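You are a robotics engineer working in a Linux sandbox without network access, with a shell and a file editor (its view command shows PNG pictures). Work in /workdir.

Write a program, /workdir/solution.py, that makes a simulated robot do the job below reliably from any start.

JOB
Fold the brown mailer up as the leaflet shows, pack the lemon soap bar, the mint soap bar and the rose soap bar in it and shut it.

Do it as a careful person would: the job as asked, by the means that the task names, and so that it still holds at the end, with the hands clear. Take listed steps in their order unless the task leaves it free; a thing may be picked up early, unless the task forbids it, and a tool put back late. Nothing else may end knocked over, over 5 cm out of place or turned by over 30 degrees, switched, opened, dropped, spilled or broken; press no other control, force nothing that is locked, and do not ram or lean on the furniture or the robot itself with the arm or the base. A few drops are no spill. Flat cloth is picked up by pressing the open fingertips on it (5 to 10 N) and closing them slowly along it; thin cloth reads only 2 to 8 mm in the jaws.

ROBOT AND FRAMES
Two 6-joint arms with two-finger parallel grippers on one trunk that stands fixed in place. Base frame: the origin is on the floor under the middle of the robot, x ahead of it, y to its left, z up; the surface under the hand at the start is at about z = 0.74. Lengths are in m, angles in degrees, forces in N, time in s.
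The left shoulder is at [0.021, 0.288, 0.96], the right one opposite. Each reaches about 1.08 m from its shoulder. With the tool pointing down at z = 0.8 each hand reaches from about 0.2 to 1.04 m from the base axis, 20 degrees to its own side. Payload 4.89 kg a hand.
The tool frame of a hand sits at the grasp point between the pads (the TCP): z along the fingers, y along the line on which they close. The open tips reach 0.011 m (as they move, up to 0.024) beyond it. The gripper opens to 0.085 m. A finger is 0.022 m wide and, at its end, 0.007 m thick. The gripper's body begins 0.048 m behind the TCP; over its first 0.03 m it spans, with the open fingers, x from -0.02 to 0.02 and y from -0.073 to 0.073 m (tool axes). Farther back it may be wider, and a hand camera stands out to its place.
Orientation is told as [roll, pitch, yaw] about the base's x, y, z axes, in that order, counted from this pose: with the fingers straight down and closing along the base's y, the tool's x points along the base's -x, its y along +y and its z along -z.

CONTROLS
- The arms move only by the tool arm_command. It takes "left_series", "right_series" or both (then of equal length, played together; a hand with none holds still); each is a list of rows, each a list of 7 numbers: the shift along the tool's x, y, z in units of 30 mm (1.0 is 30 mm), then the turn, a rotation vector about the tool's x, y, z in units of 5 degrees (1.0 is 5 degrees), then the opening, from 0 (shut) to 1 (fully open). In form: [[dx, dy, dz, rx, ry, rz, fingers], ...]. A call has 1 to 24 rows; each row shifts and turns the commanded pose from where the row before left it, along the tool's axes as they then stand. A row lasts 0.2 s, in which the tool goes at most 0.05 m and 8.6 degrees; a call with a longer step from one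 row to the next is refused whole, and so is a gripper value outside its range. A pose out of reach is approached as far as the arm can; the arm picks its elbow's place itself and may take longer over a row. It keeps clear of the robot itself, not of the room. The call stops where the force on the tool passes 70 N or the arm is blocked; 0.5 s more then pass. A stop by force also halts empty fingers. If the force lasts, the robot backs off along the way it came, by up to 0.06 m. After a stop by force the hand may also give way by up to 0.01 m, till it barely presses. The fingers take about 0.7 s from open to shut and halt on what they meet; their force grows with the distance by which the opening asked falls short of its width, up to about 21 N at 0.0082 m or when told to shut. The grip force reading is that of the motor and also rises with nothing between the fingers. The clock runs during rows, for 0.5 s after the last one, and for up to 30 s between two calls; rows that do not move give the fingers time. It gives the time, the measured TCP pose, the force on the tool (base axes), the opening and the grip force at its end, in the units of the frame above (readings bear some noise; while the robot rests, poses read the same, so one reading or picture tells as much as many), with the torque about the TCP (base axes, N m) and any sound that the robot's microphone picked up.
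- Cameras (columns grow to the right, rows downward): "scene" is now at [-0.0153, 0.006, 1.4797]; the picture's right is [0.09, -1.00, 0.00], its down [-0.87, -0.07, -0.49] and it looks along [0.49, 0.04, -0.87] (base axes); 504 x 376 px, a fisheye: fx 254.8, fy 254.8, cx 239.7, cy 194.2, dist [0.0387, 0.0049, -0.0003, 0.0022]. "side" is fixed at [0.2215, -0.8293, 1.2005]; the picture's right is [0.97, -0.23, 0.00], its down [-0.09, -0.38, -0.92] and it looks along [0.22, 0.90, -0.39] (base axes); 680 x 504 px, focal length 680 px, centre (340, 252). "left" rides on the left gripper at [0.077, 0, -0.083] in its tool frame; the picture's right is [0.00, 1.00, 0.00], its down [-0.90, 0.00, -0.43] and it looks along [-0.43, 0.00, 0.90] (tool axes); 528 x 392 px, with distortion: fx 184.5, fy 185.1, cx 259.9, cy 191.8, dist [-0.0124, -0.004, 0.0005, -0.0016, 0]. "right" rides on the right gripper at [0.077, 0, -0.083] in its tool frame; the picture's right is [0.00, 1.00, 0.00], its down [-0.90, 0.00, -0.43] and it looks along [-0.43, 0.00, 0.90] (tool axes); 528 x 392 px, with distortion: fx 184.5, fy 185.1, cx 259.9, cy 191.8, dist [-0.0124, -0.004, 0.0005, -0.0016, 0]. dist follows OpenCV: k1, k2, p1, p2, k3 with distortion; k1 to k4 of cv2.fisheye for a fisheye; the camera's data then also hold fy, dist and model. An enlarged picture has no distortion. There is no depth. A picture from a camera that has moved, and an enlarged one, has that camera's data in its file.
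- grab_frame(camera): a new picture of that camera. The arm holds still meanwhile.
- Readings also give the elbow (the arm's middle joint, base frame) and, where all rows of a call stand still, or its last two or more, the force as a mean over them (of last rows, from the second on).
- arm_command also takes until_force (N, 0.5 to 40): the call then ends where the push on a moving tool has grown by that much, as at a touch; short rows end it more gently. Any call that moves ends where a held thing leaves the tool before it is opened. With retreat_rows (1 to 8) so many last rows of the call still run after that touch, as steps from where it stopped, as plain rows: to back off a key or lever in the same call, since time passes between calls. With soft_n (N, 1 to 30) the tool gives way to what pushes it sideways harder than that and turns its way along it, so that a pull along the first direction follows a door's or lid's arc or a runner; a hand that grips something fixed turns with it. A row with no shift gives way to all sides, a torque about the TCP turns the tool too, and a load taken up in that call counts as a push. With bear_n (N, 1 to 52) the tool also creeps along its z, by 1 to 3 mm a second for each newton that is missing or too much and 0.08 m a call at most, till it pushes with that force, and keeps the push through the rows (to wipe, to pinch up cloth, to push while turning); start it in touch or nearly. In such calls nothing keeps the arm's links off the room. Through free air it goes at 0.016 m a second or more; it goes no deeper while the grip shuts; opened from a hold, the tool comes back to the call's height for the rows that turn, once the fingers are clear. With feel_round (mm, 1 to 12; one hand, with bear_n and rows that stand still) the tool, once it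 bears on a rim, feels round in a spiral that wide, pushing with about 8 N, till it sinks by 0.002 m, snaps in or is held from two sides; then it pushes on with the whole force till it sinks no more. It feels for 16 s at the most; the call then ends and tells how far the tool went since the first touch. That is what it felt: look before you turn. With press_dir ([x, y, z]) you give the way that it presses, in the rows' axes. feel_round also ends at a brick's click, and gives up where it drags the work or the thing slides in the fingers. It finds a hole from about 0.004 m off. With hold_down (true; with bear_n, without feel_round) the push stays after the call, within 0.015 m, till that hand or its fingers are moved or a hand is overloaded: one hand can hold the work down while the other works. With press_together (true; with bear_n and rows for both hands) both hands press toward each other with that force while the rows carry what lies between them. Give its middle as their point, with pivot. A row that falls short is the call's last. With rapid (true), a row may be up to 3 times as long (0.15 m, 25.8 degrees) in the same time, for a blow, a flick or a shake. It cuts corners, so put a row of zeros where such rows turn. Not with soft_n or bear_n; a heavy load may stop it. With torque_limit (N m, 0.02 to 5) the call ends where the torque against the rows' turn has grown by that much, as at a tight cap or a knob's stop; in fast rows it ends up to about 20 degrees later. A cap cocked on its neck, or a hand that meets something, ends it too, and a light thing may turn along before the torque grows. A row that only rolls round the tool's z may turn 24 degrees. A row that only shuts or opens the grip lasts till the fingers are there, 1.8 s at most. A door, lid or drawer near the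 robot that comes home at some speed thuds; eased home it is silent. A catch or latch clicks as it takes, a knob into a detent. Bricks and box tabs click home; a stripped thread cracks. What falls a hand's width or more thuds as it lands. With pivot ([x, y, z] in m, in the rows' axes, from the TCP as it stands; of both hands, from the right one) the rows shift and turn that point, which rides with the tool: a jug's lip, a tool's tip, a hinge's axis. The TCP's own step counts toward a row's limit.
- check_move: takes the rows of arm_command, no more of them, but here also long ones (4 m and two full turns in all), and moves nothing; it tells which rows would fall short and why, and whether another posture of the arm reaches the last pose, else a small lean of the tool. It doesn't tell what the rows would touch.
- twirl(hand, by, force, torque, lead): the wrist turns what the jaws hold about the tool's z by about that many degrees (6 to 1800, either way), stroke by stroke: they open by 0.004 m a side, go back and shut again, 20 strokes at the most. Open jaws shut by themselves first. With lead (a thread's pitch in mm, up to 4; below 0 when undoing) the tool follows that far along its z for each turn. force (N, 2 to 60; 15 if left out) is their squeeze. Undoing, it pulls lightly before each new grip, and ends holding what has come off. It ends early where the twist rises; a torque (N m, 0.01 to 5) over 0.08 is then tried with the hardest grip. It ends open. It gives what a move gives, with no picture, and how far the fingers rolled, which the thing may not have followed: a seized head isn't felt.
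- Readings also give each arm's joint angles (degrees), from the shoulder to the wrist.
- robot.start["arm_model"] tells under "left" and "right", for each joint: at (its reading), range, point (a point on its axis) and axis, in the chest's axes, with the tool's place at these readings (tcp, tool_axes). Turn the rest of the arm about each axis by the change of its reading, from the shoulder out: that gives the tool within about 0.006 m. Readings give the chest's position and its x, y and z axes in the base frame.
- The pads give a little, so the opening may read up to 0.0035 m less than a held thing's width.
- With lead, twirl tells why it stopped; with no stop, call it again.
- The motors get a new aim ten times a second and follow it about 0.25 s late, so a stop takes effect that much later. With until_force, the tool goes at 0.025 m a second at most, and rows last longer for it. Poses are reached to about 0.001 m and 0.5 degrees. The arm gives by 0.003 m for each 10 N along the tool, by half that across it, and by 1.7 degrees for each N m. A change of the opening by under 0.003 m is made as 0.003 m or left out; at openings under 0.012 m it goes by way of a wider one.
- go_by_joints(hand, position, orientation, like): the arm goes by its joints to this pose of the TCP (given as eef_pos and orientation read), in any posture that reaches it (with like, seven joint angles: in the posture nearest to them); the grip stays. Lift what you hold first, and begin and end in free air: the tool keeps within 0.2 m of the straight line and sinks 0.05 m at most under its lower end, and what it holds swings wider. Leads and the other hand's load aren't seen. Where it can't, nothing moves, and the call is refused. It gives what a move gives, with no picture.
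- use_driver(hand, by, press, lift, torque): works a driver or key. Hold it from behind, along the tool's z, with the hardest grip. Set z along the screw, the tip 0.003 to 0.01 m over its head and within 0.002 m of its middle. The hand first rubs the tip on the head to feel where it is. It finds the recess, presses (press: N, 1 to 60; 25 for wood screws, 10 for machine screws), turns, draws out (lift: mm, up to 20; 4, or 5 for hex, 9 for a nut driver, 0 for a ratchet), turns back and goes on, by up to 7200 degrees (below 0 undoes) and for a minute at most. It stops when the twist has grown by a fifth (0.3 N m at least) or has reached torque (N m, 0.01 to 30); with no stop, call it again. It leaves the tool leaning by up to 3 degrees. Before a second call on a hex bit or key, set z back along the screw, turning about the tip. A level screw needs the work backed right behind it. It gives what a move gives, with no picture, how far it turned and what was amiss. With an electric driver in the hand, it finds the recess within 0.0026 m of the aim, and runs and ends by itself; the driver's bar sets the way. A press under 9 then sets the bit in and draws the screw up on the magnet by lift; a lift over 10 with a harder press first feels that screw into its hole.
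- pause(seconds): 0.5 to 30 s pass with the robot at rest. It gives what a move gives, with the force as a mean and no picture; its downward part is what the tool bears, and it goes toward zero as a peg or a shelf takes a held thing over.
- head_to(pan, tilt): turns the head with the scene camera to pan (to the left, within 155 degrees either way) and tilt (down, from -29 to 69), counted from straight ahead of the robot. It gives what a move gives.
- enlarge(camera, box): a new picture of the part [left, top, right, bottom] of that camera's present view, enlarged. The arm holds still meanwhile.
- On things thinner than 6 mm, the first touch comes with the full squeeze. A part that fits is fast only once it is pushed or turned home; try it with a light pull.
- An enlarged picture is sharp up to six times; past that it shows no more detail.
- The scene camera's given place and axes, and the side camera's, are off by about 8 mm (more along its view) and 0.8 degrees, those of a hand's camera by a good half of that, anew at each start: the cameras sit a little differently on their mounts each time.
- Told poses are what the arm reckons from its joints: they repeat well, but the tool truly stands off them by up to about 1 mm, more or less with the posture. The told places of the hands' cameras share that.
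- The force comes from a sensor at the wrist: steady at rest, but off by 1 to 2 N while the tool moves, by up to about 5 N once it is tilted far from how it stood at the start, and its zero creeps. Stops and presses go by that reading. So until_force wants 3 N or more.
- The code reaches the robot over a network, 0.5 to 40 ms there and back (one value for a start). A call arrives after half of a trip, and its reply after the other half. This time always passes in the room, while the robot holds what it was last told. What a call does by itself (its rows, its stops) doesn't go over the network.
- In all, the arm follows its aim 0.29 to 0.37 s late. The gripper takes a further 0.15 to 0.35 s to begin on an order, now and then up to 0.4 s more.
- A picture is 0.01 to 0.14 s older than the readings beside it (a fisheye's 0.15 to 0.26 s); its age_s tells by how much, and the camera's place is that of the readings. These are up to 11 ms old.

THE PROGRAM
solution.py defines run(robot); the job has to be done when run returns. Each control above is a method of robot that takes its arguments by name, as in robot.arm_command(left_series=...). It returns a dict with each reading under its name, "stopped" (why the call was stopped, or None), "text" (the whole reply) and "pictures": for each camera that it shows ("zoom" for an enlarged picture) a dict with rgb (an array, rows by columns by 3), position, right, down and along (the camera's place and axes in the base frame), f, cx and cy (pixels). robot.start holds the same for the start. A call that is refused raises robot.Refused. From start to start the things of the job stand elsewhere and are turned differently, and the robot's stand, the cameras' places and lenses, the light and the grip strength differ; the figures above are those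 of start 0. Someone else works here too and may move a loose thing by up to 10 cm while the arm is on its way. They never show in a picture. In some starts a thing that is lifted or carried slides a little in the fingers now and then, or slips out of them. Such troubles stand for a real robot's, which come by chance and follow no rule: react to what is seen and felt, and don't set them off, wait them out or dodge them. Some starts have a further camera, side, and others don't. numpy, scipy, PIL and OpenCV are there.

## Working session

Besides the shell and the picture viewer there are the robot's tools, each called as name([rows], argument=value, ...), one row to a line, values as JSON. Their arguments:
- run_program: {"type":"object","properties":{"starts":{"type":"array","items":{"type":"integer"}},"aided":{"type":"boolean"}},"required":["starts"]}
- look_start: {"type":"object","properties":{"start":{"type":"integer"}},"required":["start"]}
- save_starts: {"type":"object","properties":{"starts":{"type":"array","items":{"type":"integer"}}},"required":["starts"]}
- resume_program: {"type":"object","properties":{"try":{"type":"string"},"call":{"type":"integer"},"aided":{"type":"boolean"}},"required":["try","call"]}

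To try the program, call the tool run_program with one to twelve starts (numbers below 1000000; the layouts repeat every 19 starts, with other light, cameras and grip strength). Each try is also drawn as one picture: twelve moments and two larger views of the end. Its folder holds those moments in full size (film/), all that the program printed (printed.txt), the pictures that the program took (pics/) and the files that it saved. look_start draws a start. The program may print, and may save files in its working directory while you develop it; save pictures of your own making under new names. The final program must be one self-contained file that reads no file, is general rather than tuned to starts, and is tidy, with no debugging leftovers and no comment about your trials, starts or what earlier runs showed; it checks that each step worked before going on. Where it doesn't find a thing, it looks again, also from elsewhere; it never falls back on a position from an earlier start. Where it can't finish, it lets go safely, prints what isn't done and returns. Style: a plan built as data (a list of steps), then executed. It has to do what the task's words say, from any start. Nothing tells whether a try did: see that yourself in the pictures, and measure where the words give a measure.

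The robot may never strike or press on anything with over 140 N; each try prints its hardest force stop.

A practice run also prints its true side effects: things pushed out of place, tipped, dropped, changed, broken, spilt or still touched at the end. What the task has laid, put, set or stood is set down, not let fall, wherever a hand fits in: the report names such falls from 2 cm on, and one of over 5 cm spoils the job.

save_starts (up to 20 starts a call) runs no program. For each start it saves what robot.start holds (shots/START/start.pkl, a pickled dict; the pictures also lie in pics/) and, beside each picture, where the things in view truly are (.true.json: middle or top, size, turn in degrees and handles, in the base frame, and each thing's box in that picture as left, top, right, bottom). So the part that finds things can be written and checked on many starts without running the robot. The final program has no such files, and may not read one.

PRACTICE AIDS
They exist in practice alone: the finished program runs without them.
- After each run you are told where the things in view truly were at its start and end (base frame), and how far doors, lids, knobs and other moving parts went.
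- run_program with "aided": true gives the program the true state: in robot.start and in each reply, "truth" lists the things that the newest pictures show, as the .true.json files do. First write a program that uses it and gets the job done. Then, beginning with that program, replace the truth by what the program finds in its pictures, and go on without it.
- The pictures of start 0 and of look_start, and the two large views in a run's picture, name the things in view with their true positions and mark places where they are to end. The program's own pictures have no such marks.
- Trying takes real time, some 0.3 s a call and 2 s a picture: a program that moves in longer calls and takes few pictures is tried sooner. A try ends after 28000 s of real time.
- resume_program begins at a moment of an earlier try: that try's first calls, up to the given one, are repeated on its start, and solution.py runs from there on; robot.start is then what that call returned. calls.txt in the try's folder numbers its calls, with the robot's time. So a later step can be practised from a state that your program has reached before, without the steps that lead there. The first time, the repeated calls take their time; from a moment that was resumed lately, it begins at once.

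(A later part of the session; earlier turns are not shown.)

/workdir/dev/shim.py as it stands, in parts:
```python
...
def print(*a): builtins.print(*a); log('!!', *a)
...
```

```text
truly, at the end (base frame, m): brown mailer middle [0.456, -0.094, 0.741], turned -103.0 degrees; lemon soap bar middle [0.472, -0.044, 0.751], turned -107.0 degrees; brown mailer inside top [0.46, -0.095, 0.743], turned -103.0 degrees; mint soap bar middle [0.45, -0.149, 0.751], turned -98.0 degrees; rose soap bar middle [0.459, -0.095, 0.751], turned 78.0 degrees; brown mailer right wall top middle [0.435, -0.182, 0.804], turned to 92.6 degrees (shut 90.0, open 0.0); valve collar middle [0.455, 0.385, 0.754], turned -90.0 degrees; filter housing middle [0.485, -0.453, 0.789], turned -90.0 degrees; spout ring middle [0.467, 0.305, 0.746], turned -90.0 degrees; brown mailer right outer wall middle [0.434, -0.185, 0.773], turned to 89.6 degrees (shut 90.0, open 0.0); brown mailer right lid wing middle [0.438, -0.175, 0.78], turned to 89.0 degrees (shut 90.0, open 0.0); brown mailer right back ear middle [0.463, -0.188, 0.771], turned to 90.0 degrees (shut 90.0, open 0.0); brown mailer right inner wall middle [0.436, -0.179, 0.774], turned to 86.8 degrees (shut 90.0, open 0.0); brown mailer right front ear middle [0.407, -0.175, 0.772], turned to 89.8 degrees (shut 90.0, open 0.0); blue ringed valve middle [0.55, 0.338, 0.774], turned -90.0 degrees; red ringed valve middle [0.55, 0.28, 0.774], turned -90.0 degrees
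truly, parts that move: brown mailer right inner wall turns from 90 (shut) to 0 (open) degrees: -0 at the start, -0 to 140.1 on the way, 86.8 at the end; brown mailer right wall top turns from 90 (shut) to 0 (open) degrees: -0 at the start, -0 to 94.8 on the way, 92.6 at the end; brown mailer right back ear turns from 90 (shut) to 0 (open) degrees: 0 at the start, -25 to 157.7 on the way, 90 at the end; brown mailer right outer wall turns from 90 (shut) to 0 (open) degrees: -0 at the start, -0.1 to 90.4 on the way, 89.6 at the end; brown mailer right lid wing turns from 90 (shut) to 0 (open) degrees: 0 at the start, 0 to 147.1 on the way, 89 at the end; brown mailer right front ear turns from 90 (shut) to 0 (open) degrees: -0 at the start, -53 to 152.7 on the way, 89.8 at the end; brown mailer back wall turns from 90 (shut) to 0 (open) degrees: -0 at the start, -0.1 to 146.8 on the way, 91.2 at the end; brown mailer front wall turns from 90 (shut) to 0 (open) degrees: 0 at the start, 0 to 153.3 on the way, 89.2 at the end

start 252: the program ran to its end; ended at 750 s after 338 calls; force stops 0; side effects: none; picture: runs/096_start252/film.png
truly, at the start (base frame, m): brown mailer middle [0.362, 0.02, 0.741], turned -64.0 degrees; lemon soap bar middle [0.55, 0.266, 0.748], turned 154.0 degrees; brown mailer inside top [0.365, 0.021, 0.743], turned -64.0 degrees; mint soap bar middle [0.448, -0.294, 0.748], turned 42.0 degrees; rose soap bar middle [0.656, -0.163, 0.748], turned 132.0 degrees; filter housing middle [0.565, -0.403, 0.789], turned -90.0 degrees; filter housing middle [0.475, -0.403, 0.789], turned -90.0 degrees; brown mailer tuck flap middle [0.58, 0.125, 0.741], turned to -0.0 degrees (shut 90.0, open 0.0); soap parcel leaflet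 middle [0.756, 0.124, 0.873], turned -95.0 degrees; brown mailer left lid wing middle [0.464, 0.186, 0.741], turned to 0.0 degrees (shut 90.0, open 0.0); brown mailer lid middle [0.51, 0.091, 0.741], turned to -0.0 degrees (shut 90.0, open 0.0); filter housing middle [0.385, -0.403, 0.789], turned -90.0 degrees; silt cartridge middle [0.56, -0.485, 0.783], turned -90.0 degrees; mineral cartridge middle [0.48, -0.485, 0.783], turned -90.0 degrees; brown mailer back wall middle [0.437, 0.056, 0.741], turned to -0.0 degrees (shut 90.0, open 0.0); brown mailer left back ear middle [0.387, 0.156, 0.741], turned to 0.0 degrees (shut 90.0, open 0.0)
truly, at the end (base frame, m): brown mailer middle [0.353, -0.001, 0.741], turned -89.0 degrees; lemon soap bar middle [0.355, 0.055, 0.751], turned 87.0 degrees; brown mailer inside top [0.357, -0.001, 0.743], turned -89.0 degrees; mint soap bar middle [0.361, -0.056, 0.751], turned 97.0 degrees; rose soap bar middle [0.356, 0.0, 0.751], turned 92.0 degrees; filter housing middle [0.385, -0.403, 0.789], turned -90.0 degrees; filter housing middle [0.475, -0.403, 0.789], turned -90.0 degrees; red ringed valve middle [0.45, 0.33, 0.774], turned -90.0 degrees; blue ringed valve middle [0.45, 0.388, 0.774], turned -90.0 degrees; spout ring middle [0.367, 0.355, 0.746], turned -90.0 degrees; filter housing middle [0.565, -0.403, 0.789], turned -90.0 degrees; blue button middle [0.52, 0.33, 0.747], turned -90.0 degrees; carbon cartridge middle [0.4, -0.485, 0.783], turned -90.0 degrees; valve collar middle [0.355, 0.435, 0.754], turned -90.0 degrees; red button middle [0.52, 0.388, 0.747], turned -90.0 degrees; mineral cartridge middle [0.48, -0.485, 0.783], turned -90.0 degrees
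truly, parts that move: brown mailer tuck flap turns from 90 (shut) to 0 (open) degrees: -0 at the start, -50.4 to 119.1 on the way, 89.6 at the end; brown mailer left lid wing turns from 90 (shut) to 0 (open) degrees: 0 at the start, 0 to 147.1 on the way, 89 at the end; brown mailer lid turns from 90 (shut) to 0 (open) degrees: -0 at the start, -11.3 to 90 on the way, 90 at the end; brown mailer back wall turns from 90 (shut) to 0 (open) degrees: -0 at the start, -0 to 147.3 on the way, 91.1 at the end; brown mailer left back ear turns from 90 (shut) to 0 (open) degrees: 0 at the start, -26.4 to 160.6 on the way, 89.5 at the end; brown mailer left outer wall turns from 90 (shut) to 0 (open) degrees: -0 at the start, -0 to 90.5 on the way, 89.6 at the end; brown mailer front wall turns from 90 (shut) to 0 (open) degrees: 0 at the start, 0 to 151 on the way, 89.2 at the end; brown mailer right back ear turns from 90 (shut) to 0 (open) degrees: 0 at the start, -26.4 to 157.1 on the way, 89.8 at the end

start 255: the program ran to its end; ended at 746 s after 341 calls; force stops 0; side effects: none; picture: runs/096_start255/film.png
truly, at the start (base frame, m): brown mailer middle [0.479, 0.045, 0.741], turned -100.0 degrees; lemon soap bar middle [0.625, 0.221, 0.748], turned 118.0 degrees; brown mailer inside top [0.483, 0.045, 0.743], turned -100.0 degrees; mint soap bar middle [0.617, -0.168, 0.748], turned 23.0 degrees; rose soap bar middle [0.715, -0.137, 0.748], turned -175.0 degrees; filter housing middle [0.535, -0.303, 0.789], turned -90.0 degrees; filter housing middle [0.625, -0.303, 0.789], turned -90.0 degrees; brown mailer right inner wall middle [0.445, -0.145, 0.741], turned to -0.0 degrees (shut 90.0, open 0.0); brown mailer right back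 ear middle [0.539, -0.08, 0.741], turned to 0.0 degrees (shut 90.0, open 0.0); brown mailer right wall top middle [0.451, -0.112, 0.741], turned to -0.0 degrees (shut 90.0, open 0.0); brown mailer right outer wall middle [0.457, -0.078, 0.741], turned to -0.0 degrees (shut 90.0, open 0.0); brown mailer right lid wing middle [0.622, -0.087, 0.741], turned to 0.0 degrees (shut 90.0, open 0.0); filter housing middle [0.715, -0.303, 0.789], turned -90.0 degrees; carbon cartridge middle [0.55, -0.385, 0.783], turned -90.0 degrees; brown mailer left wall top middle [0.507, 0.203, 0.741], turned to -0.0 degrees (shut 90.0, open 0.0); brown mailer left inner wall middle [0.513, 0.236, 0.741], turned to -0.0 degrees (shut 90.0, open 0.0)
truly, at the end (base frame, m): brown mailer middle [0.488, 0.083, 0.741], turned -93.0 degrees; lemon soap bar middle [0.497, 0.137, 0.751], turned -97.0 degrees; brown mailer inside top [0.492, 0.083, 0.743], turned -93.0 degrees; mint soap bar middle [0.491, 0.029, 0.751], turned 91.0 degrees; rose soap bar middle [0.493, 0.083, 0.751], turned -93.0 degrees; filter housing middle [0.535, -0.303, 0.789], turned -90.0 degrees; brown mailer left wall top middle [0.493, 0.173, 0.805], turned to 86.6 degrees (shut 90.0, open 0.0); carbon cartridge middle [0.55, -0.385, 0.783], turned -90.0 degrees; brown mailer left front ear middle [0.464, 0.175, 0.772], turned to 89.4 degrees (shut 90.0, open 0.0); brown mailer left outer wall middle [0.493, 0.176, 0.773], turned to 89.6 degrees (shut 90.0, open 0.0); brown mailer left lid wing middle [0.494, 0.165, 0.779], turned to 89.1 degrees (shut 90.0, open 0.0); brown mailer left inner wall middle [0.493, 0.169, 0.774], turned to 92.7 degrees (shut 90.0, open 0.0); brown mailer left back ear middle [0.521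, 0.171, 0.771], turned to 89.5 degrees (shut 90.0, open 0.0); filter housing middle [0.625, -0.303, 0.789], turned -90.0 degrees; spout ring middle [0.517, 0.455, 0.746], turned -90.0 degrees; mineral cartridge middle [0.63, -0.385, 0.783], turned -90.0 degrees
truly, parts that move: brown mailer right inner wall turns from 90 (shut) to 0 (open) degrees: -0 at the start, -0 to 140 on the way, 93.2 at the end; brown mailer right back ear turns from 90 (shut) to 0 (open) degrees: 0 at the start, -26.2 to 158.5 on the way, 89.6 at the end; brown mailer right wall top turns from 90 (shut) to 0 (open) degrees: -0 at the start, -0.4 to 88 on the way, 86.2 at the end; brown mailer right outer wall turns from 90 (shut) to 0 (open) degrees: -0 at the start, -0 to 90.5 on the way, 89.6 at the end; brown mailer right lid wing turns from 90 (shut) to 0 (open) degrees: 0 at the start, 0 to 148.3 on the way, 89.1 at the end; brown mailer left wall top turns from 90 (shut) to 0 (open) degrees: -0 at the start, -0.1 to 88.8 on the way, 86.6 at the end; brown mailer left inner wall turns from 90 (shut) to 0 (open) degrees: -0 at the start, -0 to 139.6 on the way, 92.7 at the end; brown mailer left front ear turns from 90 (shut) to 0 (open) degrees: -0 at the start, -47.1 to 150.7 on the way, 89.4 at the end

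start 256: the program ran to its end; ended at 734 s after 330 calls; force stops 0; side effects: none; picture: runs/096_start256/film.png
truly, at the start (base frame, m): brown mailer middle [0.486, 0.008, 0.741], turned -114.0 degrees; lemon soap bar middle [0.712, 0.223, 0.748], turned 140.0 degrees; brown mailer inside top [0.49, 0.006, 0.743], turned -114.0 degrees; mint soap bar middle [0.532, -0.198, 0.748], turned 70.0 degrees; rose soap bar middle [0.688, -0.221, 0.748], turned 111.0 degrees; filter housing middle [0.485, -0.353, 0.789], turned -90.0 degrees; filter housing middle [0.575, -0.353, 0.789], turned -90.0 degrees; blue button middle [0.62, 0.38, 0.747], turned -90.0 degrees; red ringed valve middle [0.55, 0.38, 0.774], turned -90.0 degrees; filter housing middle [0.665, -0.353, 0.789], turned -90.0 degrees; carbon cartridge middle [0.5, -0.435, 0.783], turned -90.0 degrees; red button middle [0.62, 0.438, 0.747], turned -90.0 degrees; brown mailer left inner wall middle [0.566, 0.184, 0.741], turned to -0.0 degrees (shut 90.0, open 0.0); mineral cartridge middle [0.58, -0.435, 0.783], turned -90.0 degrees; blue ringed valve middle [0.55, 0.438, 0.774], turned -90.0 degrees; brown mailer left wall top middle [0.552, 0.153, 0.741], turned to -0.0 degrees (shut 90.0, open 0.0)
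truly, at the end (base frame, m): brown mailer middle [0.495, 0.011, 0.741], turned -114.0 degrees; lemon soap bar middle [0.52, 0.059, 0.751], turned 61.0 degrees; brown mailer inside top [0.498, 0.01, 0.743], turned -114.0 degrees; mint soap bar middle [0.476, -0.038, 0.751], turned 70.0 degrees; rose soap bar middle [0.497, 0.011, 0.751], turned 65.0 degrees; filter housing middle [0.485, -0.353, 0.789], turned -90.0 degrees; carbon cartridge middle [0.5, -0.435, 0.783], turned -90.0 degrees; filter housing middle [0.575, -0.353, 0.789], turned -90.0 degrees; spout ring middle [0.467, 0.405, 0.746], turned -90.0 degrees; red ringed valve middle [0.55, 0.38, 0.774], turned -90.0 degrees; mineral cartridge middle [0.58, -0.435, 0.783], turned -90.0 degrees; valve collar middle [0.455, 0.485, 0.754], turned -90.0 degrees; blue ringed valve middle [0.55, 0.438, 0.774], turned -90.0 degrees; brown mailer right wall top middle [0.457, -0.071, 0.805], turned to 89.1 degrees (shut 90.0, open 0.0); brown mailer left wall top middle [0.532, 0.093, 0.804], turned to 91.8 degrees (shut 90.0, open 0.0); filter housing middle [0.665, -0.353, 0.789], turned -90.0 degrees
truly, parts that move: brown mailer left inner wall turns from 90 (shut) to 0 (open) degrees: -0 at the start, -0 to 139.2 on the way, 87.5 at the end; brown mailer left wall top turns from 90 (shut) to 0 (open) degrees: -0 at the start, -0.4 to 94 on the way, 91.8 at the end; brown mailer right inner wall turns from 90 (shut) to 0 (open) degrees: -0 at the start, -0 to 139.7 on the way, 90.2 at the end; brown mailer left front ear turns from 90 (shut) to 0 (open) degrees: -0 at the start, -45.4 to 150 on the way, 89.4 at the end; brown mailer right wall top turns from 90 (shut) to 0 (open) degrees: -0 at the start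, -0 to 90.8 on the way, 89.1 at the end; brown mailer back wall turns from 90 (shut) to 0 (open) degrees: -0 at the start, -0.1 to 146.5 on the way, 90.9 at the end; brown mailer left back ear turns from 90 (shut) to 0 (open) degrees: 0 at the start, -24.1 to 156.5 on the way, 89.5 at the end; brown mailer lid turns from 90 (shut) to 0 (open) degrees: -0 at the start, -11.5 to 90.3 on the way, 90.3 at the end

start 257: the program ran to its end; ended at 790 s after 355 calls; force stops 0; side effects: none; picture: runs/096_start257/film.png
truly, at the start (base frame, m): brown mailer middle [0.423, 0.16, 0.741], turned -79.0 degrees; lemon soap bar middle [0.667, 0.362, 0.748], turned -83.0 degrees; brown mailer inside top [0.427, 0.161, 0.743], turned -79.0 degrees; mint soap bar middle [0.638, -0.159, 0.748], turned -54.0 degrees; rose soap bar middle [0.664, 0.032, 0.748], turned -51.0 degrees; red ringed valve middle [0.55, 0.43, 0.774], turned -90.0 degrees; blue ringed valve middle [0.55, 0.488, 0.774], turned -90.0 degrees; blue button middle [0.62, 0.43, 0.747], turned -90.0 degrees; brown mailer right inner wall middle [0.461, -0.03, 0.741], turned to -0.0 degrees (shut 90.0, open 0.0); red button middle [0.62, 0.488, 0.747], turned -90.0 degrees; spout ring middle [0.467, 0.455, 0.746], turned -90.0 degrees; brown mailer right wall top middle [0.455, 0.004, 0.741], turned to -0.0 degrees (shut 90.0, open 0.0); brown mailer right back ear middle [0.525, 0.066, 0.741], turned to 0.0 degrees (shut 90.0, open 0.0); brown mailer left lid wing middle [0.563, 0.296, 0.741], turned to 0.0 degrees (shut 90.0, open 0.0); valve collar middle [0.455, 0.535, 0.754], turned -90.0 degrees; brown mailer right outer wall middle [0.448, 0.038, 0.741], turned to -0.0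 degrees (shut 90.0, open 0.0)
truly, at the end (base frame, m): brown mailer middle [0.44, 0.156, 0.741], turned -88.0 degrees; lemon soap bar middle [0.442, 0.212, 0.751], turned -92.0 degrees; brown mailer inside top [0.444, 0.156, 0.743], turned -88.0 degrees; mint soap bar middle [0.445, 0.105, 0.751], turned -84.0 degrees; rose soap bar middle [0.442, 0.159, 0.751], turned -88.0 degrees; brown mailer left wall top middle [0.436, 0.246, 0.804], turned to 91.3 degrees (shut 90.0, open 0.0); filter housing middle [0.485, -0.303, 0.789], turned -90.0 degrees; brown mailer left lid wing middle [0.437, 0.239, 0.781], turned to 89.0 degrees (shut 90.0, open 0.0); brown mailer left outer wall middle [0.436, 0.25, 0.773], turned to 89.6 degrees (shut 90.0, open 0.0); carbon cartridge middle [0.5, -0.385, 0.783], turned -90.0 degrees; brown mailer left inner wall middle [0.436, 0.243, 0.774], turned to 88.1 degrees (shut 90.0, open 0.0); brown mailer left front ear middle [0.407, 0.245, 0.772], turned to 89.4 degrees (shut 90.0, open 0.0); brown mailer left back ear middle [0.465, 0.247, 0.771], turned to 89.5 degrees (shut 90.0, open 0.0); filter housing middle [0.575, -0.303, 0.789], turned -90.0 degrees; brown mailer lid middle [0.44, 0.156, 0.804], turned to 89.5 degrees (shut 90.0, open 0.0); mineral cartridge middle [0.58, -0.385, 0.783], turned -90.0 degrees
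truly, parts that move: brown mailer right inner wall turns from 90 (shut) to 0 (open) degrees: -0 at the start, -0 to 140.6 on the way, 87.8 at the end; brown mailer right wall top turns from 90 (shut) to 0 (open) degrees: -0 at the start, -0.5 to 94.6 on the way, 91.5 at the end; brown mailer right back ear turns from 90 (shut) to 0 (open) degrees: 0 at the start, -26.1 to 157.6 on the way, 89.9 at the end; brown mailer left lid wing turns from 90 (shut) to 0 (open) degrees: 0 at the start, 0 to 147 on the way, 89 at the end; brown mailer right outer wall turns from 90 (shut) to 0 (open) degrees: -0 at the start, -0.1 to 90.5 on the way, 89.6 at the end; brown mailer left wall top turns from 90 (shut) to 0 (open) degrees: -0 at the start, -0 to 94.2 on the way, 91.3 at the end; brown mailer left outer wall turns from 90 (shut) to 0 (open) degrees: -0 at the start, -0.1 to 90.5 on the way, 89.6 at the end; brown mailer left inner wall turns from 90 (shut) to 0 (open) degrees: -0 at the start, -0 to 140.3 on the way, 88.1 at the end
Trouble while trying to pack the mint soap bar: the mint bar is not between the fingers

start 260: the program ran to its end; ended at 855 s after 393 calls; force stops 0; side effects: none; picture: runs/096_start260/film.png
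truly, at the start (base frame, m): brown mailer middle [0.41, 0.016, 0.741], turned 26.0 degrees; lemon soap bar middle [0.557, 0.284, 0.748], turned 140.0 degrees; brown mailer inside top [0.408, 0.019, 0.743], turned 26.0 degrees; mint soap bar middle [0.576, -0.168, 0.748], turned 154.0 degrees; rose soap bar middle [0.377, -0.225, 0.748], turned -70.0 degrees; filter housing middle [0.565, -0.353, 0.789], turned -90.0 degrees; soap parcel leaflet middle [0.738, 0.105, 0.873], turned -85.0 degrees; filter housing middle [0.475, -0.353, 0.789], turned -90.0 degrees; silt cartridge middle [0.56, -0.435, 0.783], turned -90.0 degrees; mineral cartridge middle [0.48, -0.435, 0.783], turned -90.0 degrees; brown mailer right inner wall middle [0.583, 0.102, 0.741], turned to -0.0 degrees (shut 90.0, open 0.0); blue button middle [0.52, 0.38, 0.747], turned -90.0 degrees; filter housing middle [0.385, -0.353, 0.789], turned -90.0 degrees; brown mailer right wall top middle [0.553, 0.086, 0.741], turned to -0.0 degrees (shut 90.0, open 0.0); brown mailer right back ear middle [0.474, 0.139, 0.741], turned to 0.0 degrees (shut 90.0, open 0.0); red ringed valve middle [0.45, 0.38, 0.774], turned -90.0 degrees
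truly, at the end (base frame, m): brown mailer middle [0.349, 0.013, 0.741], turned -86.0 degrees; lemon soap bar middle [0.351, 0.066, 0.751], turned 90.0 degrees; brown mailer inside top [0.353, 0.013, 0.743], turned -86.0 degrees; mint soap bar middle [0.357, -0.042, 0.751], turned -82.0 degrees; rose soap bar middle [0.352, 0.014, 0.751], turned -86.0 degrees; filter housing middle [0.385, -0.353, 0.789], turned -90.0 degrees; filter housing middle [0.475, -0.353, 0.789], turned -90.0 degrees; red ringed valve middle [0.45, 0.38, 0.774], turned -90.0 degrees; carbon cartridge middle [0.4, -0.435, 0.783], turned -90.0 degrees; mineral cartridge middle [0.48, -0.435, 0.783], turned -90.0 degrees; filter housing middle [0.565, -0.353, 0.789], turned -90.0 degrees; blue ringed valve middle [0.45, 0.438, 0.774], turned -90.0 degrees; spout ring middle [0.367, 0.405, 0.746], turned -90.0 degrees; blue button middle [0.52, 0.38, 0.747], turned -90.0 degrees; silt cartridge middle [0.56, -0.435, 0.783], turned -90.0 degrees; red button middle [0.52, 0.438, 0.747], turned -90.0 degrees
truly, parts that move: brown mailer right inner wall turns from 90 (shut) to 0 (open) degrees: -0 at the start, -0 to 140.1 on the way, 86.6 at the end; brown mailer right wall top turns from 90 (shut) to 0 (open) degrees: -0 at the start, -0.5 to 94.6 on the way, 92.8 at the end; brown mailer right back ear turns from 90 (shut) to 0 (open) degrees: 0 at the start, -26.9 to 158.7 on the way, 90 at the end; brown mailer right lid wing turns from 90 (shut) to 0 (open) degrees: 0 at the start, -0.1 to 147 on the way, 89 at the end; brown mailer back wall turns from 90 (shut) to 0 (open) degrees: -0 at the start, -0.1 to 147.4 on the way, 90.9 at the end; brown mailer left back ear turns from 90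 (shut) to 0 (open) degrees: 0 at the start, -26.9 to 159.7 on the way, 89.5 at the end; brown mailer lid turns from 90 (shut) to 0 (open) degrees: -0 at the start, -11.6 to 91.5 on the way, 91.5 at the end; brown mailer left outer wall turns from 90 (shut) to 0 (open) degrees: -0 at the start, -0.1 to 90.4 on the way, 89.6 at the end

start 262: the program ran to its end; ended at 878 s after 398 calls; force stops 0; side effects: none; picture: runs/096_start262/film.png
truly, at the start (base frame, m): brown mailer middle [0.302, 0.054, 0.741], turned -85.0 degrees; lemon soap bar middle [0.514, 0.285, 0.748], turned -178.0 degrees; brown mailer inside top [0.306, 0.054, 0.743], turned -85.0 degrees; mint soap bar middle [0.478, -0.156, 0.748], turned 76.0 degrees; rose soap bar middle [0.574, -0.08, 0.748], turned -113.0 degrees; filter housing middle [0.565, -0.353, 0.789], turned -90.0 degrees; filter housing middle [0.475, -0.353, 0.789], turned -90.0 degrees; silt cartridge middle [0.56, -0.435, 0.783], turned -90.0 degrees; blue button middle [0.52, 0.38, 0.747], turned -90.0 degrees; mixer tap leaflet middle [0.734, 0.63, 0.873], turned -90.0 degrees; red button middle [0.52, 0.438, 0.747], turned -90.0 degrees; mineral cartridge middle [0.48, -0.435, 0.783], turned -90.0 degrees; red ringed valve middle [0.45, 0.38, 0.774], turned -90.0 degrees; filter housing middle [0.385, -0.353, 0.789], turned -90.0 degrees; blue ringed valve middle [0.45, 0.438, 0.774], turned -90.0 degrees; soap parcel leaflet middle [0.737, 0.064, 0.873], turned -92.0 degrees
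truly, at the end (base frame, m): brown mailer middle [0.349, 0.057, 0.741], turned -100.0 degrees; lemon soap bar middle [0.355, 0.085, 0.751], turned 80.0 degrees; brown mailer inside top [0.353, 0.057, 0.743], turned -100.0 degrees; mint soap bar middle [0.345, 0.019, 0.751], turned 80.0 degrees; rose soap bar middle [0.351, 0.056, 0.768], turned -100.0 degrees; filter housing middle [0.385, -0.353, 0.789], turned -90.0 degrees; filter housing middle [0.475, -0.353, 0.789], turned -90.0 degrees; red ringed valve middle [0.45, 0.38, 0.774], turned -90.0 degrees; carbon cartridge middle [0.4, -0.435, 0.783], turned -90.0 degrees; mineral cartridge middle [0.48, -0.435, 0.783], turned -90.0 degrees; filter housing middle [0.565, -0.353, 0.789], turned -90.0 degrees; blue ringed valve middle [0.45, 0.438, 0.774], turned -90.0 degrees; brown mailer left wall top middle [0.364, 0.146, 0.805], turned to 89.5 degrees (shut 90.0, open 0.0); spout ring middle [0.367, 0.405, 0.746], turned -90.0 degrees; blue button middle [0.52, 0.38, 0.747], turned -90.0 degrees; silt cartridge middle [0.56, -0.435, 0.783], turned -90.0 degrees
truly, parts that move: brown mailer back wall turns from 90 (shut) to 0 (open) degrees: -0 at the start, -0.1 to 147.1 on the way, 90.9 at the end; brown mailer right back ear turns from 90 (shut) to 0 (open) degrees: 0 at the start, -25.9 to 158.7 on the way, 89.6 at the end; brown mailer left back ear turns from 90 (shut) to 0 (open) degrees: 0 at the start, -25.9 to 158.3 on the way, 89.5 at the end; brown mailer lid turns from 90 (shut) to 0 (open) degrees: -0 at the start, -11.5 to 90.3 on the way, 90.3 at the end; brown mailer front wall turns from 90 (shut) to 0 (open) degrees: 0 at the start, 0 to 152.1 on the way, 89.4 at the end; brown mailer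 right outer wall turns from 90 (shut) to 0 (open) degrees: -0 at the start, -0.1 to 90.5 on the way, 89.6 at the end; brown mailer left outer wall turns from 90 (shut) to 0 (open) degrees: -0 at the start, -0 to 90.5 on the way, 89.6 at the end; brown mailer right lid wing turns from 90 (shut) to 0 (open) degrees: 0 at the start, 0 to 145.8 on the way, 89 at the end
Trouble while trying to pack the mint soap bar: stopped in row 7 (right hand): the held thing left the tool
Trouble while trying to pack the rose soap bar: the rose bar is not between the fingers

start 263: the program ran to its end; ended at 802 s after 366 calls; force stops 0; side effects: none; picture: runs/096_start263/film.png
truly, at the start (base frame, m): brown mailer middle [0.382, 0.053, 0.741], turned -71.0 degrees; lemon soap bar middle [0.503, 0.303, 0.748], turned 19.0 degrees; brown mailer inside top [0.386, 0.054, 0.743], turned -71.0 degrees; mint soap bar middle [0.646, -0.25, 0.748], turned -146.0 degrees; rose soap bar middle [0.65, -0.137, 0.748], turned 114.0 degrees; blue button middle [0.57, 0.38, 0.747], turned -90.0 degrees; red button middle [0.57, 0.438, 0.747], turned -90.0 degrees; red ringed valve middle [0.5, 0.38, 0.774], turned -90.0 degrees; blue ringed valve middle [0.5, 0.438, 0.774], turned -90.0 degrees; filter housing middle [0.525, -0.353, 0.789], turned -90.0 degrees; filter housing middle [0.615, -0.353, 0.789], turned -90.0 degrees; filter housing middle [0.435, -0.353, 0.789], turned -90.0 degrees; brown mailer right inner wall middle [0.445, -0.13, 0.741], turned to -0.0 degrees (shut 90.0, open 0.0); brown mailer left lid wing middle [0.503, 0.206, 0.741], turned to 0.0 degrees (shut 90.0, open 0.0); brown mailer right wall top middle [0.434, -0.098, 0.741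], turned to -0.0 degrees (shut 90.0, open 0.0); brown mailer tuck flap middle [0.611, 0.132, 0.741], turned to -0.0 degrees (shut 90.0, open 0.0)
truly, at the end (base frame, m): brown mailer middle [0.418, 0.053, 0.741], turned -79.0 degrees; lemon soap bar middle [0.412, 0.106, 0.751], turned -82.0 degrees; brown mailer inside top [0.422, 0.054, 0.743], turned -79.0 degrees; mint soap bar middle [0.43, 0.002, 0.751], turned -75.0 degrees; rose soap bar middle [0.419, 0.054, 0.751], turned 101.0 degrees; filter housing middle [0.435, -0.353, 0.789], turned -90.0 degrees; filter housing middle [0.525, -0.353, 0.789], turned -90.0 degrees; carbon cartridge middle [0.45, -0.435, 0.783], turned -90.0 degrees; red ringed valve middle [0.5, 0.38, 0.774], turned -90.0 degrees; spout ring middle [0.417, 0.405, 0.746], turned -90.0 degrees; brown mailer left wall top middle [0.4, 0.141, 0.805], turned to 85.9 degrees (shut 90.0, open 0.0); mineral cartridge middle [0.53, -0.435, 0.783], turned -90.0 degrees; blue ringed valve middle [0.5, 0.438, 0.774], turned -90.0 degrees; filter housing middle [0.615, -0.353, 0.789], turned -90.0 degrees; brown mailer left back ear middle [0.428, 0.147, 0.771], turned to 89.5 degrees (shut 90.0, open 0.0); brown mailer left outer wall middle [0.4, 0.145, 0.773], turned to 89.6 degrees (shut 90.0, open 0.0)
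truly, parts that move: brown mailer right inner wall turns from 90 (shut) to 0 (open) degrees: -0 at the start, -0 to 140.3 on the way, 91.2 at the end; brown mailer left lid wing turns from 90 (shut) to 0 (open) degrees: 0 at the start, 0 to 145.9 on the way, 89 at the end; brown mailer right wall top turns from 90 (shut) to 0 (open) degrees: -0 at the start, -0.5 to 90.1 on the way, 88.1 at the end; brown mailer tuck flap turns from 90 (shut) to 0 (open) degrees: -0 at the start, -49.7 to 116.5 on the way, 89 at the end; brown mailer left inner wall turns from 90 (shut) to 0 (open) degrees: -0 at the start, -0 to 139.8 on the way, 93.4 at the end; brown mailer left back ear turns from 90 (shut) to 0 (open) degrees: 0 at the start, -27.8 to 157.8 on the way, 89.5 at the end; brown mailer back wall turns from 90 (shut) to 0 (open) degrees: -0 at the start, -0.1 to 147.9 on the way, 91 at the end; brown mailer lid turns from 90 (shut) to 0 (open) degrees: -0 at the start, -11.3 to 90.6 on the way, 90.6 at the end
Trouble while trying to pack the lemon soap bar: stopped in row 5 (left hand): the held thing left the tool
Trouble while trying to pack the mint soap bar: stopped in row 8 (right hand): the held thing left the tool

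start 267: the program ran to its end; ended at 857 s after 397 calls; force stops 0; side effects: none; picture: runs/096_start267/film.png
truly, at the start (base frame, m): brown mailer middle [0.311, -0.013, 0.741], turned -103.0 degrees; lemon soap bar middle [0.591, 0.251, 0.748], turned 127.0 degrees; brown mailer inside top [0.315, -0.014, 0.743], turned -103.0 degrees; mint soap bar middle [0.36, -0.231, 0.748], turned 160.0 degrees; rose soap bar middle [0.688, -0.286, 0.748], turned -93.0 degrees; filter housing middle [0.565, -0.453, 0.789], turned -90.0 degrees; filter housing middle [0.475, -0.453, 0.789], turned -90.0 degrees; red ringed valve middle [0.45, 0.28, 0.774], turned -90.0 degrees; blue button middle [0.52, 0.28, 0.747], turned -90.0 degrees; silt cartridge middle [0.56, -0.535, 0.783], turned -90.0 degrees; brown mailer left lid wing middle [0.495, 0.054, 0.741], turned to 0.0 degrees (shut 90.0, open 0.0); blue ringed valve middle [0.45, 0.338, 0.774], turned -90.0 degrees; brown mailer left back ear middle [0.416, 0.079, 0.741], turned to 0.0 degrees (shut 90.0, open 0.0); red button middle [0.52, 0.338, 0.747], turned -90.0 degrees; mineral cartridge middle [0.48, -0.535, 0.783], turned -90.0 degrees; brown mailer left inner wall middle [0.354, 0.176, 0.741], turned to -0.0 degrees (shut 90.0, open 0.0)
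truly, at the end (base frame, m): brown mailer middle [0.374, 0.045, 0.741], turned -100.0 degrees; lemon soap bar middle [0.389, 0.098, 0.751], turned 76.0 degrees; brown mailer inside top [0.378, 0.044, 0.743], turned -100.0 degrees; mint soap bar middle [0.37, -0.009, 0.751], turned 83.0 degrees; rose soap bar middle [0.378, 0.045, 0.751], turned -101.0 degrees; blue ringed valve middle [0.45, 0.338, 0.774], turned -90.0 degrees; red ringed valve middle [0.45, 0.28, 0.774], turned -90.0 degrees; filter housing middle [0.385, -0.453, 0.789], turned -90.0 degrees; filter housing middle [0.475, -0.453, 0.789], turned -90.0 degrees; spout ring middle [0.367, 0.305, 0.746], turned -90.0 degrees; valve collar middle [0.355, 0.385, 0.754], turned -90.0 degrees; red button middle [0.52, 0.338, 0.747], turned -90.0 degrees; blue button middle [0.52, 0.28, 0.747], turned -90.0 degrees; brown mailer left wall top middle [0.39, 0.134, 0.805], turned to 89.2 degrees (shut 90.0, open 0.0); filter housing middle [0.565, -0.453, 0.789], turned -90.0 degrees; valve collar middle [0.355, 0.46, 0.754], turned -90.0 degrees
truly, parts that move: brown mailer left lid wing turns from 90 (shut) to 0 (open) degrees: 0 at the start, 0 to 149.2 on the way, 89 at the end; brown mailer left back ear turns from 90 (shut) to 0 (open) degrees: 0 at the start, -25.7 to 158.6 on the way, 89.5 at the end; brown mailer left inner wall turns from 90 (shut) to 0 (open) degrees: -0 at the start, -0 to 139.8 on the way, 90.1 at the end; brown mailer back wall turns from 90 (shut) to 0 (open) degrees: -0 at the start, -0 to 147.1 on the way, 91 at the end; brown mailer lid turns from 90 (shut) to 0 (open) degrees: -0 at the start, -10.9 to 90.5 on the way, 90.5 at the end; brown mailer right back ear turns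 from 90 (shut) to 0 (open) degrees: 0 at the start, -11.3 to 158.6 on the way, 89.5 at the end; brown mailer right outer wall turns from 90 (shut) to 0 (open) degrees: -0 at the start, -0 to 90.5 on the way, 89.6 at the end; brown mailer front wall turns from 90 (shut) to 0 (open) degrees: 0 at the start, 0 to 152 on the way, 89.3 at the end
Trouble while trying to pack the lemon soap bar: stopped in row 19 (left hand): the held thing left the tool
Trouble while trying to pack the mint soap bar: stopped in row 5 (right hand): the held thing left the tool
Trouble while trying to pack the rose soap bar: the rose bar is not between the fingers
Trouble while trying to pack the rose soap bar: stopped in row 15 (right hand): the arm was blocked (hand on something outside)
```

```bash
cd /workdir; dev/s 1 | cut -c1-190; awk '/^== 14/,/^== 15/' runs/096_start267/log.txt | cut -c1-220
```

```text
##### runs/096_start247
1   next [350. -50. -80.] cost now 16478 z 740.2 edge 198
1   next None cost now 126 z 740.2 edge 198
18 ALL BW=89 FW=89 L=91 LBE=90 LFE=90 LIW=88 LLW=90 LOW=89 LWT=90 RBE=90 RFE=90 RIW=86 RLW=91 ROW=90 RWT=95 TF=89
18 END 752.2
  worst err [2.0, 0.5] share 0.75 fmax (59.0, '10') clicks 2 gauges 88 76 88 87 97 87 97 89 90 90 88 88 37 90
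##### runs/096_start248
1   next [ 360.   40. -100.] cost now 239374 z 741.1 edge 198
1   next None cost now 679 z 741.1 edge 198
11  206 l -233.3,-11.9,-1.1 F -8,-2,3 | MOVED spout ring [366. 307. 746.]
11  225 r 351.8,105.3,207.9 F 1,0,0 l -282.5,12.5,208.1 F 0,-1,-1 | MOVED spout ring [365. 309. 746.]
18 ALL BW=89 FW=91 L=89 LBE=90 LFE=91 LIW=90 LLW=88 LOW=90 LWT=90 RBE=90 RFE=90 RIW=86 RLW=89 ROW=90 RWT=92 TF=90
18 END 743.7
  worst err [1.9, 0.5] share 0.72 fmax (48.0, '11') clicks 2 gauges 88 76 88 87 97 87 97 89 90 90 88 88 37 90
##### runs/096_start249
1   next [340. -10. -90.] cost now 106075 z 740.0 edge 198
1   next None cost now 7 z 740.0 edge 198
18 ALL BW=90 FW=89 L=90 LBE=90 LFE=91 LIW=86 LLW=89 LOW=89 LWT=92 RBE=90 RFE=91 RIW=86 RLW=88 ROW=90 RWT=92 TF=90
18 END 763.9
  worst err [1.7, 0.4] share 0.83 fmax (42.0, '11') clicks 2 gauges 88 76 88 87 97 87 97 89 90 90 88 88 37 90
##### runs/096_start250
1   next [ 450.  -90. -105.] cost now 14428 z 740.1 edge 294
1   next None cost now 170 z 740.1 edge 294
18 ALL BW=91 FW=91 L=91 LBE=90 LFE=90 LIW=88 LLW=87 LOW=90 LWT=91 RBE=90 RFE=91 RIW=86 RLW=87 ROW=90 RWT=93 TF=89
18 END 793.6
  worst err [1.6, 0.5] share 0.67 fmax (54.0, '10') clicks 2 gauges 88 76 88 87 97 87 97 89 90 90 88 88 37 90
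##### runs/096_start252
1   next [340.   0. -90.] cost now 329606 z 740.5 edge 198
1   next None cost now 510 z 740.5 edge 198
18 ALL BW=91 FW=90 L=90 LBE=90 LFE=90 LIW=88 LLW=89 LOW=90 LWT=92 RBE=90 RFE=90 RIW=87 RLW=89 ROW=90 RWT=94 TF=90
18 END 750.0
  worst err [0.8, 0.7] share 0.79 fmax (40.0, '10') clicks 2 gauges 88 76 88 87 97 87 97 89 90 90 88 88 37 90
##### runs/096_start255
1   next [480.  80. -95.] cost now 1263 z 740.6 edge 342
1   next None cost now 356 z 740.6 edge 342
18 ALL BW=89 FW=91 L=91 LBE=90 LFE=90 LIW=92 LLW=89 LOW=90 LWT=88 RBE=90 RFE=91 RIW=93 RLW=87 ROW=90 RWT=88 TF=88
18 END 745.8
  worst err [1.6, 0.5] share 0.8 fmax (38.0, '2') clicks 2 gauges 82 76 88 87 97 87 97 89 90 90 88 88 37 90
##### runs/096_start256
1   next None cost now 162 z 740.7 edge 290
18 ALL BW=89 FW=90 L=90 LBE=90 LFE=89 LIW=87 LLW=89 LOW=89 LWT=94 RBE=90 RFE=91 RIW=90 RLW=88 ROW=90 RWT=90 TF=89
18 END 733.7
  worst err [2.5, 0.6] share 0.77 fmax (42.0, '11') clicks 2 gauges 88 76 88 87 97 87 97 89 90 90 88 88 37 90
##### runs/096_start257
1   next [430. 150. -90.] cost now 24328 z 740.2 edge 294
1   next None cost now 547 z 740.2 edge 294
13 !! Trouble while trying to pack the mint soap bar: the mint bar is not between the fingers
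18 ALL BW=89 FW=91 L=89 LBE=90 LFE=90 LIW=87 LLW=89 LOW=90 LWT=92 RBE=90 RFE=91 RIW=86 RLW=89 ROW=90 RWT=92 TF=90
18 END 789.6
  worst err [2.1, 0.6] share 0.65 fmax (57.0, '10') clicks 2 gauges 82 76 88 87 97 87 97 89 90 90 88 88 37 90
##### runs/096_start260
1   next [409.1   1.   -4. ] cost now 12176 z 739.6 edge 198
1   next [393.8  16.7 -32.2] cost now 34407 z 739.6 edge 198
1   next [355.1  17.2 -62. ] cost now 557496 z 739.6 edge 198
1   next [354.7  38.3 -72. ] cost now 638121 z 739.6 edge 198
1   next [340.  30. -95.] cost now 262049 z 739.6 edge 198
1   next [340.  10. -90.] cost now 260519 z 739.6 edge 198
1   next None cost now 624 z 739.6 edge 198
18 ALL BW=89 FW=90 L=92 LBE=90 LFE=90 LIW=89 LLW=90 LOW=90 LWT=89 RBE=90 RFE=91 RIW=86 RLW=89 ROW=90 RWT=94 TF=88
18 END 854.8
  worst err [1.8, 0.6] share 0.79 fmax (63.0, '10') clicks 2 gauges 88 76 88 87 97 87 97 89 90 90 88 88 37 90
##### runs/096_start262
1   next [ 340.   50. -100.] cost now 285904 z 740.2 edge 198
1   next [ 340.   50. -100.] cost now 284477 z 740.2 edge 198
1   next [ 340.   50. -100.] cost now 2482 z 740.2 edge 198
1   next None cost now 846 z 740.2 edge 198
13 !! Trouble while trying to pack the mint soap bar: stopped in row 7 (right hand): the held thing left the tool
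14 !! Trouble while trying to pack the rose soap bar: the rose bar is not between the fingers
18 ALL BW=89 FW=90 L=90 LBE=90 LFE=90 LIW=88 LLW=89 LOW=90 LWT=90 RBE=90 RFE=90 RIW=87 RLW=89 ROW=90 RWT=94 TF=90
18 END 877.8
  worst err [1.4, 0.5] share 0.77 fmax (46.0, '10') clicks 2 gauges 82 76 88 87 97 87 97 89 90 90 88 88 37 90
##### runs/096_start263
1   next [410.  50. -80.] cost now 92359 z 740.4 edge 242
1   next None cost now 0 z 740.4 edge 242
12 !! Trouble while trying to pack the lemon soap bar: stopped in row 5 (left hand): the held thing left the tool
13 !! Trouble while trying to pack the mint soap bar: stopped in row 8 (right hand): the held thing left the tool
18 ALL BW=90 FW=89 L=90 LBE=90 LFE=90 LIW=92 LLW=89 LOW=90 LWT=86 RBE=90 RFE=91 RIW=91 RLW=88 ROW=90 RWT=90 TF=89
18 END 801.9
  worst err [1.7, 0.2] share 0.8 fmax (38.0, '2') clicks 2 gauges 88 76 88 87 97 87 97 89 90 90 88 88 37 90
##### runs/096_start267
1   next [ 360.   40. -100.] cost now 243898 z 740.3 edge 198
1   next None cost now 533 z 740.3 edge 198
12    (231 heard: thud)
12 !! Trouble while trying to pack the lemon soap bar: stopped in row 19 (left hand): the held thing left the tool
13 !! Trouble while trying to pack the mint soap bar: stopped in row 5 (right hand): the held thing left the tool
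14 !! Trouble while trying to pack the rose soap bar: the rose bar is not between the fingers
14    (309 stopped in row 15 (right hand): the arm was blocked (hand on something outs)
14 !! Trouble while trying to pack the rose soap bar: stopped in row 15 (right hand): the arm was blocked (hand on something outside)
14    (312 stopped in row 14 (right hand): the arm was blocked (hand on something outs)
14    (312 heard: thud)
14    (313 stopped in row 7 (right hand): the arm was blocked; the commanded pose is n)
14    (314 stopped in row 3 (right hand): the arm was blocked (hand on something outsi)
18 ALL BW=89 FW=91 L=90 LBE=90 LFE=90 LIW=90 LLW=89 LOW=90 LWT=91 RBE=90 RFE=91 RIW=86 RLW=89 ROW=90 RWT=93 TF=89
18 END 857.0
  worst err [1.0, 0.8] share 0.77 fmax (39.0, '10') clicks 2 gauges 88 76 88 87 97 87 97 89 90 90 88 88 37 90
== 14 pack the rose soap bar (call 288, 588 s)
  carry 1 (42.0, -10) yaw -93 [[263, 374, 86, -93], [263, 374, 86, -100], [260, -25, 86, -100], [165, -14, 86, -100]] tight 49 0.1s
 289 r 265.2,362.3,78.9 F 0,1,0 w59.2 | 
  bar 291 rose 0.31 at [265.3 375.7   7.7] err [ 1.  -0.3  0. ]
  carry 1 (42.0, -10) yaw -93 [[265, 375, 86, -93], [265, 375, 86, -100], [260, -25, 86, -100], [165, -14, 86, -100]] tight 54 0.1s
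 292 r 266.0,368.5,52.3 F -0,0,0 w59.2 | 
 293 r 265.3,376.6,7.6 F 0,1,0 w59.2 | rose(219,456,8/3)
 294 r 265.1,376.5,8.0 F 0,1,-0 w34.1 | 
!! Trouble while trying to pack the rose soap bar: the rose bar is not between the fingers
 295 r 267.0,365.6,76.8 F -0,1,-1 w54.2 | 
  fit 300 share 0.87 at [ 368.7   43.6 -100.6] err [-0.4  0.2  0.6] l1 tf0 rlw0 llw1 0.1s
  bar 302 lemon 0.19 at [-52.    5.8  -4.4] err [ 1.  -1.4  0. ]
  bar 302 lemon 0.18 at [-52.    5.8  -4.4] err [ 1.  -1.4  0. ]
  bar 302 mint 0.32 at [51.6  6.9  4.6] err [2.  0.6 1. ]
  bar 302 mint 0.26 at [51.6  6.9  4.6] err [2.  0.6 1. ]
  bar 302 rose 0.12 at [217.7 455.3   1.6] err [ 0.   1.6 -1. ]
  carry 1 (68.0, 35) yaw -189 [[217, 455, 260, -189], [259, 455, 260, -100], [259, -24, 260, -100], [194, -24, 260, -100], [194, -24, 25, -100]] tight 5717 1.2s
 303 r 259.8,457.4,66.9 F 1,0,2 w85.0 | 
  bar 305 rose 0.25 at [219.5 456.7   1.6] err [ 1.  -0.4 -1. ]
  carry 1 (68.0, 35) yaw -189 [[219, 456, 260, -189], [259, 456, 260, -100], [259, -24, 260, -100], [194, -24, 260, -100], [194, -24, 25, -100]] tight 3734 0.2s
 306 r 246.1,457.7,44.5 F 0,0,1 w85.0 | 
 307 r 219.9,457.1,7.6 F 0,0,1 w85.0 | 
 308 r 221.7,457.7,9.2 F -0,0,0 w67.9 | rose(222,457,11/2)
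   (309 stopped in row 15 (right hand): the arm was blocked (hand on something outs)
!! Trouble while trying to pack the rose soap bar: stopped in row 15 (right hand): the arm was blocked (hand on something outside)
 310 l -281.2,-1.0,279.4 F -1,-1,-0 | rose(242,456,265/44)
   (312 stopped in row 14 (right hand): the arm was blocked (hand on something outs)
   (312 heard: thud)
 312 r 240.4,456.0,232.0 F 0,-1,1 w67.9 | rose(242,459,8/44)
   (313 stopped in row 7 (right hand): the arm was blocked; the commanded pose is n)
   (314 stopped in row 3 (right hand): the arm was blocked (hand on something outsi)
  fit 316 share 0.86 at [ 368.6   43.7 -100.7] err [-0.4  0.3  0.7] l1 tf0 rlw1 llw1 0.1s
  bar 318 lemon 0.19 at [-52.    5.8  -4.3] err [ 1.  -1.3  0. ]
  bar 318 lemon 0.18 at [-52.    5.8  -4.3] err [ 1.  -1.3  0. ]
  bar 318 mint 0.31 at [51.6  7.   4.7] err [2.  0.7 1. ]
  bar 318 mint 0.26 at [51.6  7.   4.7] err [2.  0.7 1. ]
  bar 318 rose 0.15 at [239.8 455.6  43.7] err [-3.   2.7  0. ]
  carry 1 (42.0, -10) yaw -57 [[239, 455, 86, -57], [260, 455, 86, -100], [260, -25, 86, -100], [165, -14, 86, -100]] tight 1628 1.2s
 319 r 247.9,446.6,79.9 F -0,-0,1 w59.2 | 
  bar 321 rose 0.23 at [242.2 459.1  43.7] err [ 0.  -0.3  0. ]
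  carry 1 (42.0, -10) yaw -57 [[242, 459, 86, -57], [260, 459, 86, -100], [260, -25, 86, -100], [165, -14, 86, -100]] tight 1129 0.3s
 322 r 247.4,453.5,52.9 F 0,1,0 w59.2 | 
 323 r 242.0,459.2,8.5 F 0,1,0 w58.9 | 
 324 r 241.4,459.4,10.0 F 0,1,-0 w41.8 | rose(242,459,11/44)
 326 r 163.9,-14.8,87.0 F 0,0,-1 w41.8 | rose(164,-15,89/-0)
  fit 327 share 0.85 at [ 368.9   43.7 -100.6] err [-0.2 -0.3  0.4] l1 tf-1 rlw-0 llw1 0.1s
 328 r -0.5,4.1,87.4 F -0,0,-1 w41.8 | rose(-1,3,89/-0)
 329 r -0.8,4.4,15.3 F -0,1,0 w41.8 | rose(-1,4,17/-0)
 330 r -1.0,4.3,40.8 F 0,0,-1 w47.1 | FW=91 rose(-1,4,11/-0)
 331 r -0.6,3.8,41.5 F 0,1,-0 w25.1 | 
  bar 334 rose 0.35 at [-1.9  4.7 -1.4] err [ 0.9  0.7 -1. ]
== 15 fold the right lid wing in (call 336, 683 s)
```

```bash
cd /workdir; cat > solution.py <<'EOF'
import numpy as np
from PIL import Image
def run(robot):
    s = robot.start
    print(s['right_eef_pos'], s['right_orientation'], s['right_force'], s['right_elbow'])
    robot.head_to(pan=-20, tilt=35)
    robot.pause(seconds=1)
    a = robot.grab_frame(camera='scene')['pictures']['scene']['rgb']
    b = robot.enlarge(camera='scene', box=[130, 60, 380, 310])['pictures']['zoom']['rgb']
    c = robot.grab_frame(camera='right')['pictures']['right']['rgb']
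    for n, i in zip('abc', (a, b, c)): Image.fromarray(i).save('w_%s.png' % n)
EOF
```

```text
(no output)
```

resume_program(try="096_start267", call=309, aided=true)

```text
start 267: the program ran to its end; ended at 634 s after 5 calls; force stops 0; side effects: parcel rose is still touched; picture: runs/097_start267/film.png
truly, at the start (base frame, m): brown mailer middle [0.311, -0.013, 0.741], turned -103.0 degrees; lemon soap bar middle [0.591, 0.251, 0.748], turned 127.0 degrees; brown mailer inside top [0.315, -0.014, 0.743], turned -103.0 degrees; mint soap bar middle [0.36, -0.231, 0.748], turned 160.0 degrees; rose soap bar middle [0.688, -0.286, 0.748], turned -93.0 degrees; filter housing middle [0.565, -0.453, 0.789], turned -90.0 degrees; filter housing middle [0.475, -0.453, 0.789], turned -90.0 degrees; red ringed valve middle [0.45, 0.28, 0.774], turned -90.0 degrees; blue button middle [0.52, 0.28, 0.747], turned -90.0 degrees; silt cartridge middle [0.56, -0.535, 0.783], turned -90.0 degrees; brown mailer left lid wing middle [0.495, 0.054, 0.741], turned to 0.0 degrees (shut 90.0, open 0.0); blue ringed valve middle [0.45, 0.338, 0.774], turned -90.0 degrees; brown mailer left back ear middle [0.416, 0.079, 0.741], turned to 0.0 degrees (shut 90.0, open 0.0); red button middle [0.52, 0.338, 0.747], turned -90.0 degrees; mineral cartridge middle [0.48, -0.535, 0.783], turned -90.0 degrees; brown mailer left inner wall middle [0.354, 0.176, 0.741], turned to -0.0 degrees (shut 90.0, open 0.0)
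truly, at the end (base frame, m): brown mailer middle [0.369, 0.044, 0.741], turned -100.0 degrees; lemon soap bar middle [0.383, 0.095, 0.751], turned 75.0 degrees; brown mailer inside top [0.373, 0.043, 0.743], turned -100.0 degrees; mint soap bar middle [0.364, -0.009, 0.751], turned 83.0 degrees; rose soap bar middle [0.773, -0.278, 1.005], turned -57.0 degrees; blue ringed valve middle [0.45, 0.338, 0.774], turned -90.0 degrees; red ringed valve middle [0.45, 0.28, 0.774], turned -90.0 degrees; brown mailer left lid wing middle [0.439, 0.138, 0.854], turned to 0.5 degrees (shut 90.0, open 0.0); spout ring middle [0.367, 0.305, 0.746], turned -90.0 degrees; valve collar middle [0.355, 0.385, 0.754], turned -90.0 degrees; red button middle [0.52, 0.338, 0.747], turned -90.0 degrees; blue button middle [0.52, 0.28, 0.747], turned -90.0 degrees; brown mailer left wall top middle [0.385, 0.133, 0.805], turned to 89.8 degrees (shut 90.0, open 0.0); valve collar middle [0.355, 0.46, 0.754], turned -90.0 degrees; brown mailer left outer wall middle [0.386, 0.136, 0.773], turned to 89.6 degrees (shut 90.0, open 0.0); brown mailer left inner wall middle [0.384, 0.129, 0.774], turned to 89.6 degrees (shut 90.0, open 0.0)
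truly, parts that move: brown mailer left lid wing turns from 90 (shut) to 0 (open) degrees: 0 at the start, 0 to 0.7 on the way, 0.5 at the end; brown mailer left back ear turns from 90 (shut) to 0 (open) degrees: 0 at the start, -25.7 to 158.6 on the way, 89.5 at the end; brown mailer left inner wall turns from 90 (shut) to 0 (open) degrees: -0 at the start, -0 to 139.8 on the way, 89.6 at the end; brown mailer back wall turns from 90 (shut) to 0 (open) degrees: -0 at the start, -0 to 147.1 on the way, 89.4 at the end; brown mailer lid turns from 90 (shut) to 0 (open) degrees: -0 at the start, -0 to 6.3 on the way, 0.3 at the end; brown mailer right back ear turns from 90 (shut) to 0 (open) degrees: 0 at the start, -11.3 to 158.6 on the way, 89.4 at the end; brown mailer right outer wall turns from 90 (shut) to 0 (open) degrees: -0 at the start, -0 to 90.5 on the way, 89.6 at the end; brown mailer front wall turns from 90 (shut) to 0 (open) degrees: 0 at the start, 0 to 152 on the way, 90.9 at the end
[0.7777, -0.2859, 1.0184] [0.1, 35.3, -57.0] [-0.6, -0.2, -0.1] [0.3581, -0.457, 1.261]
```

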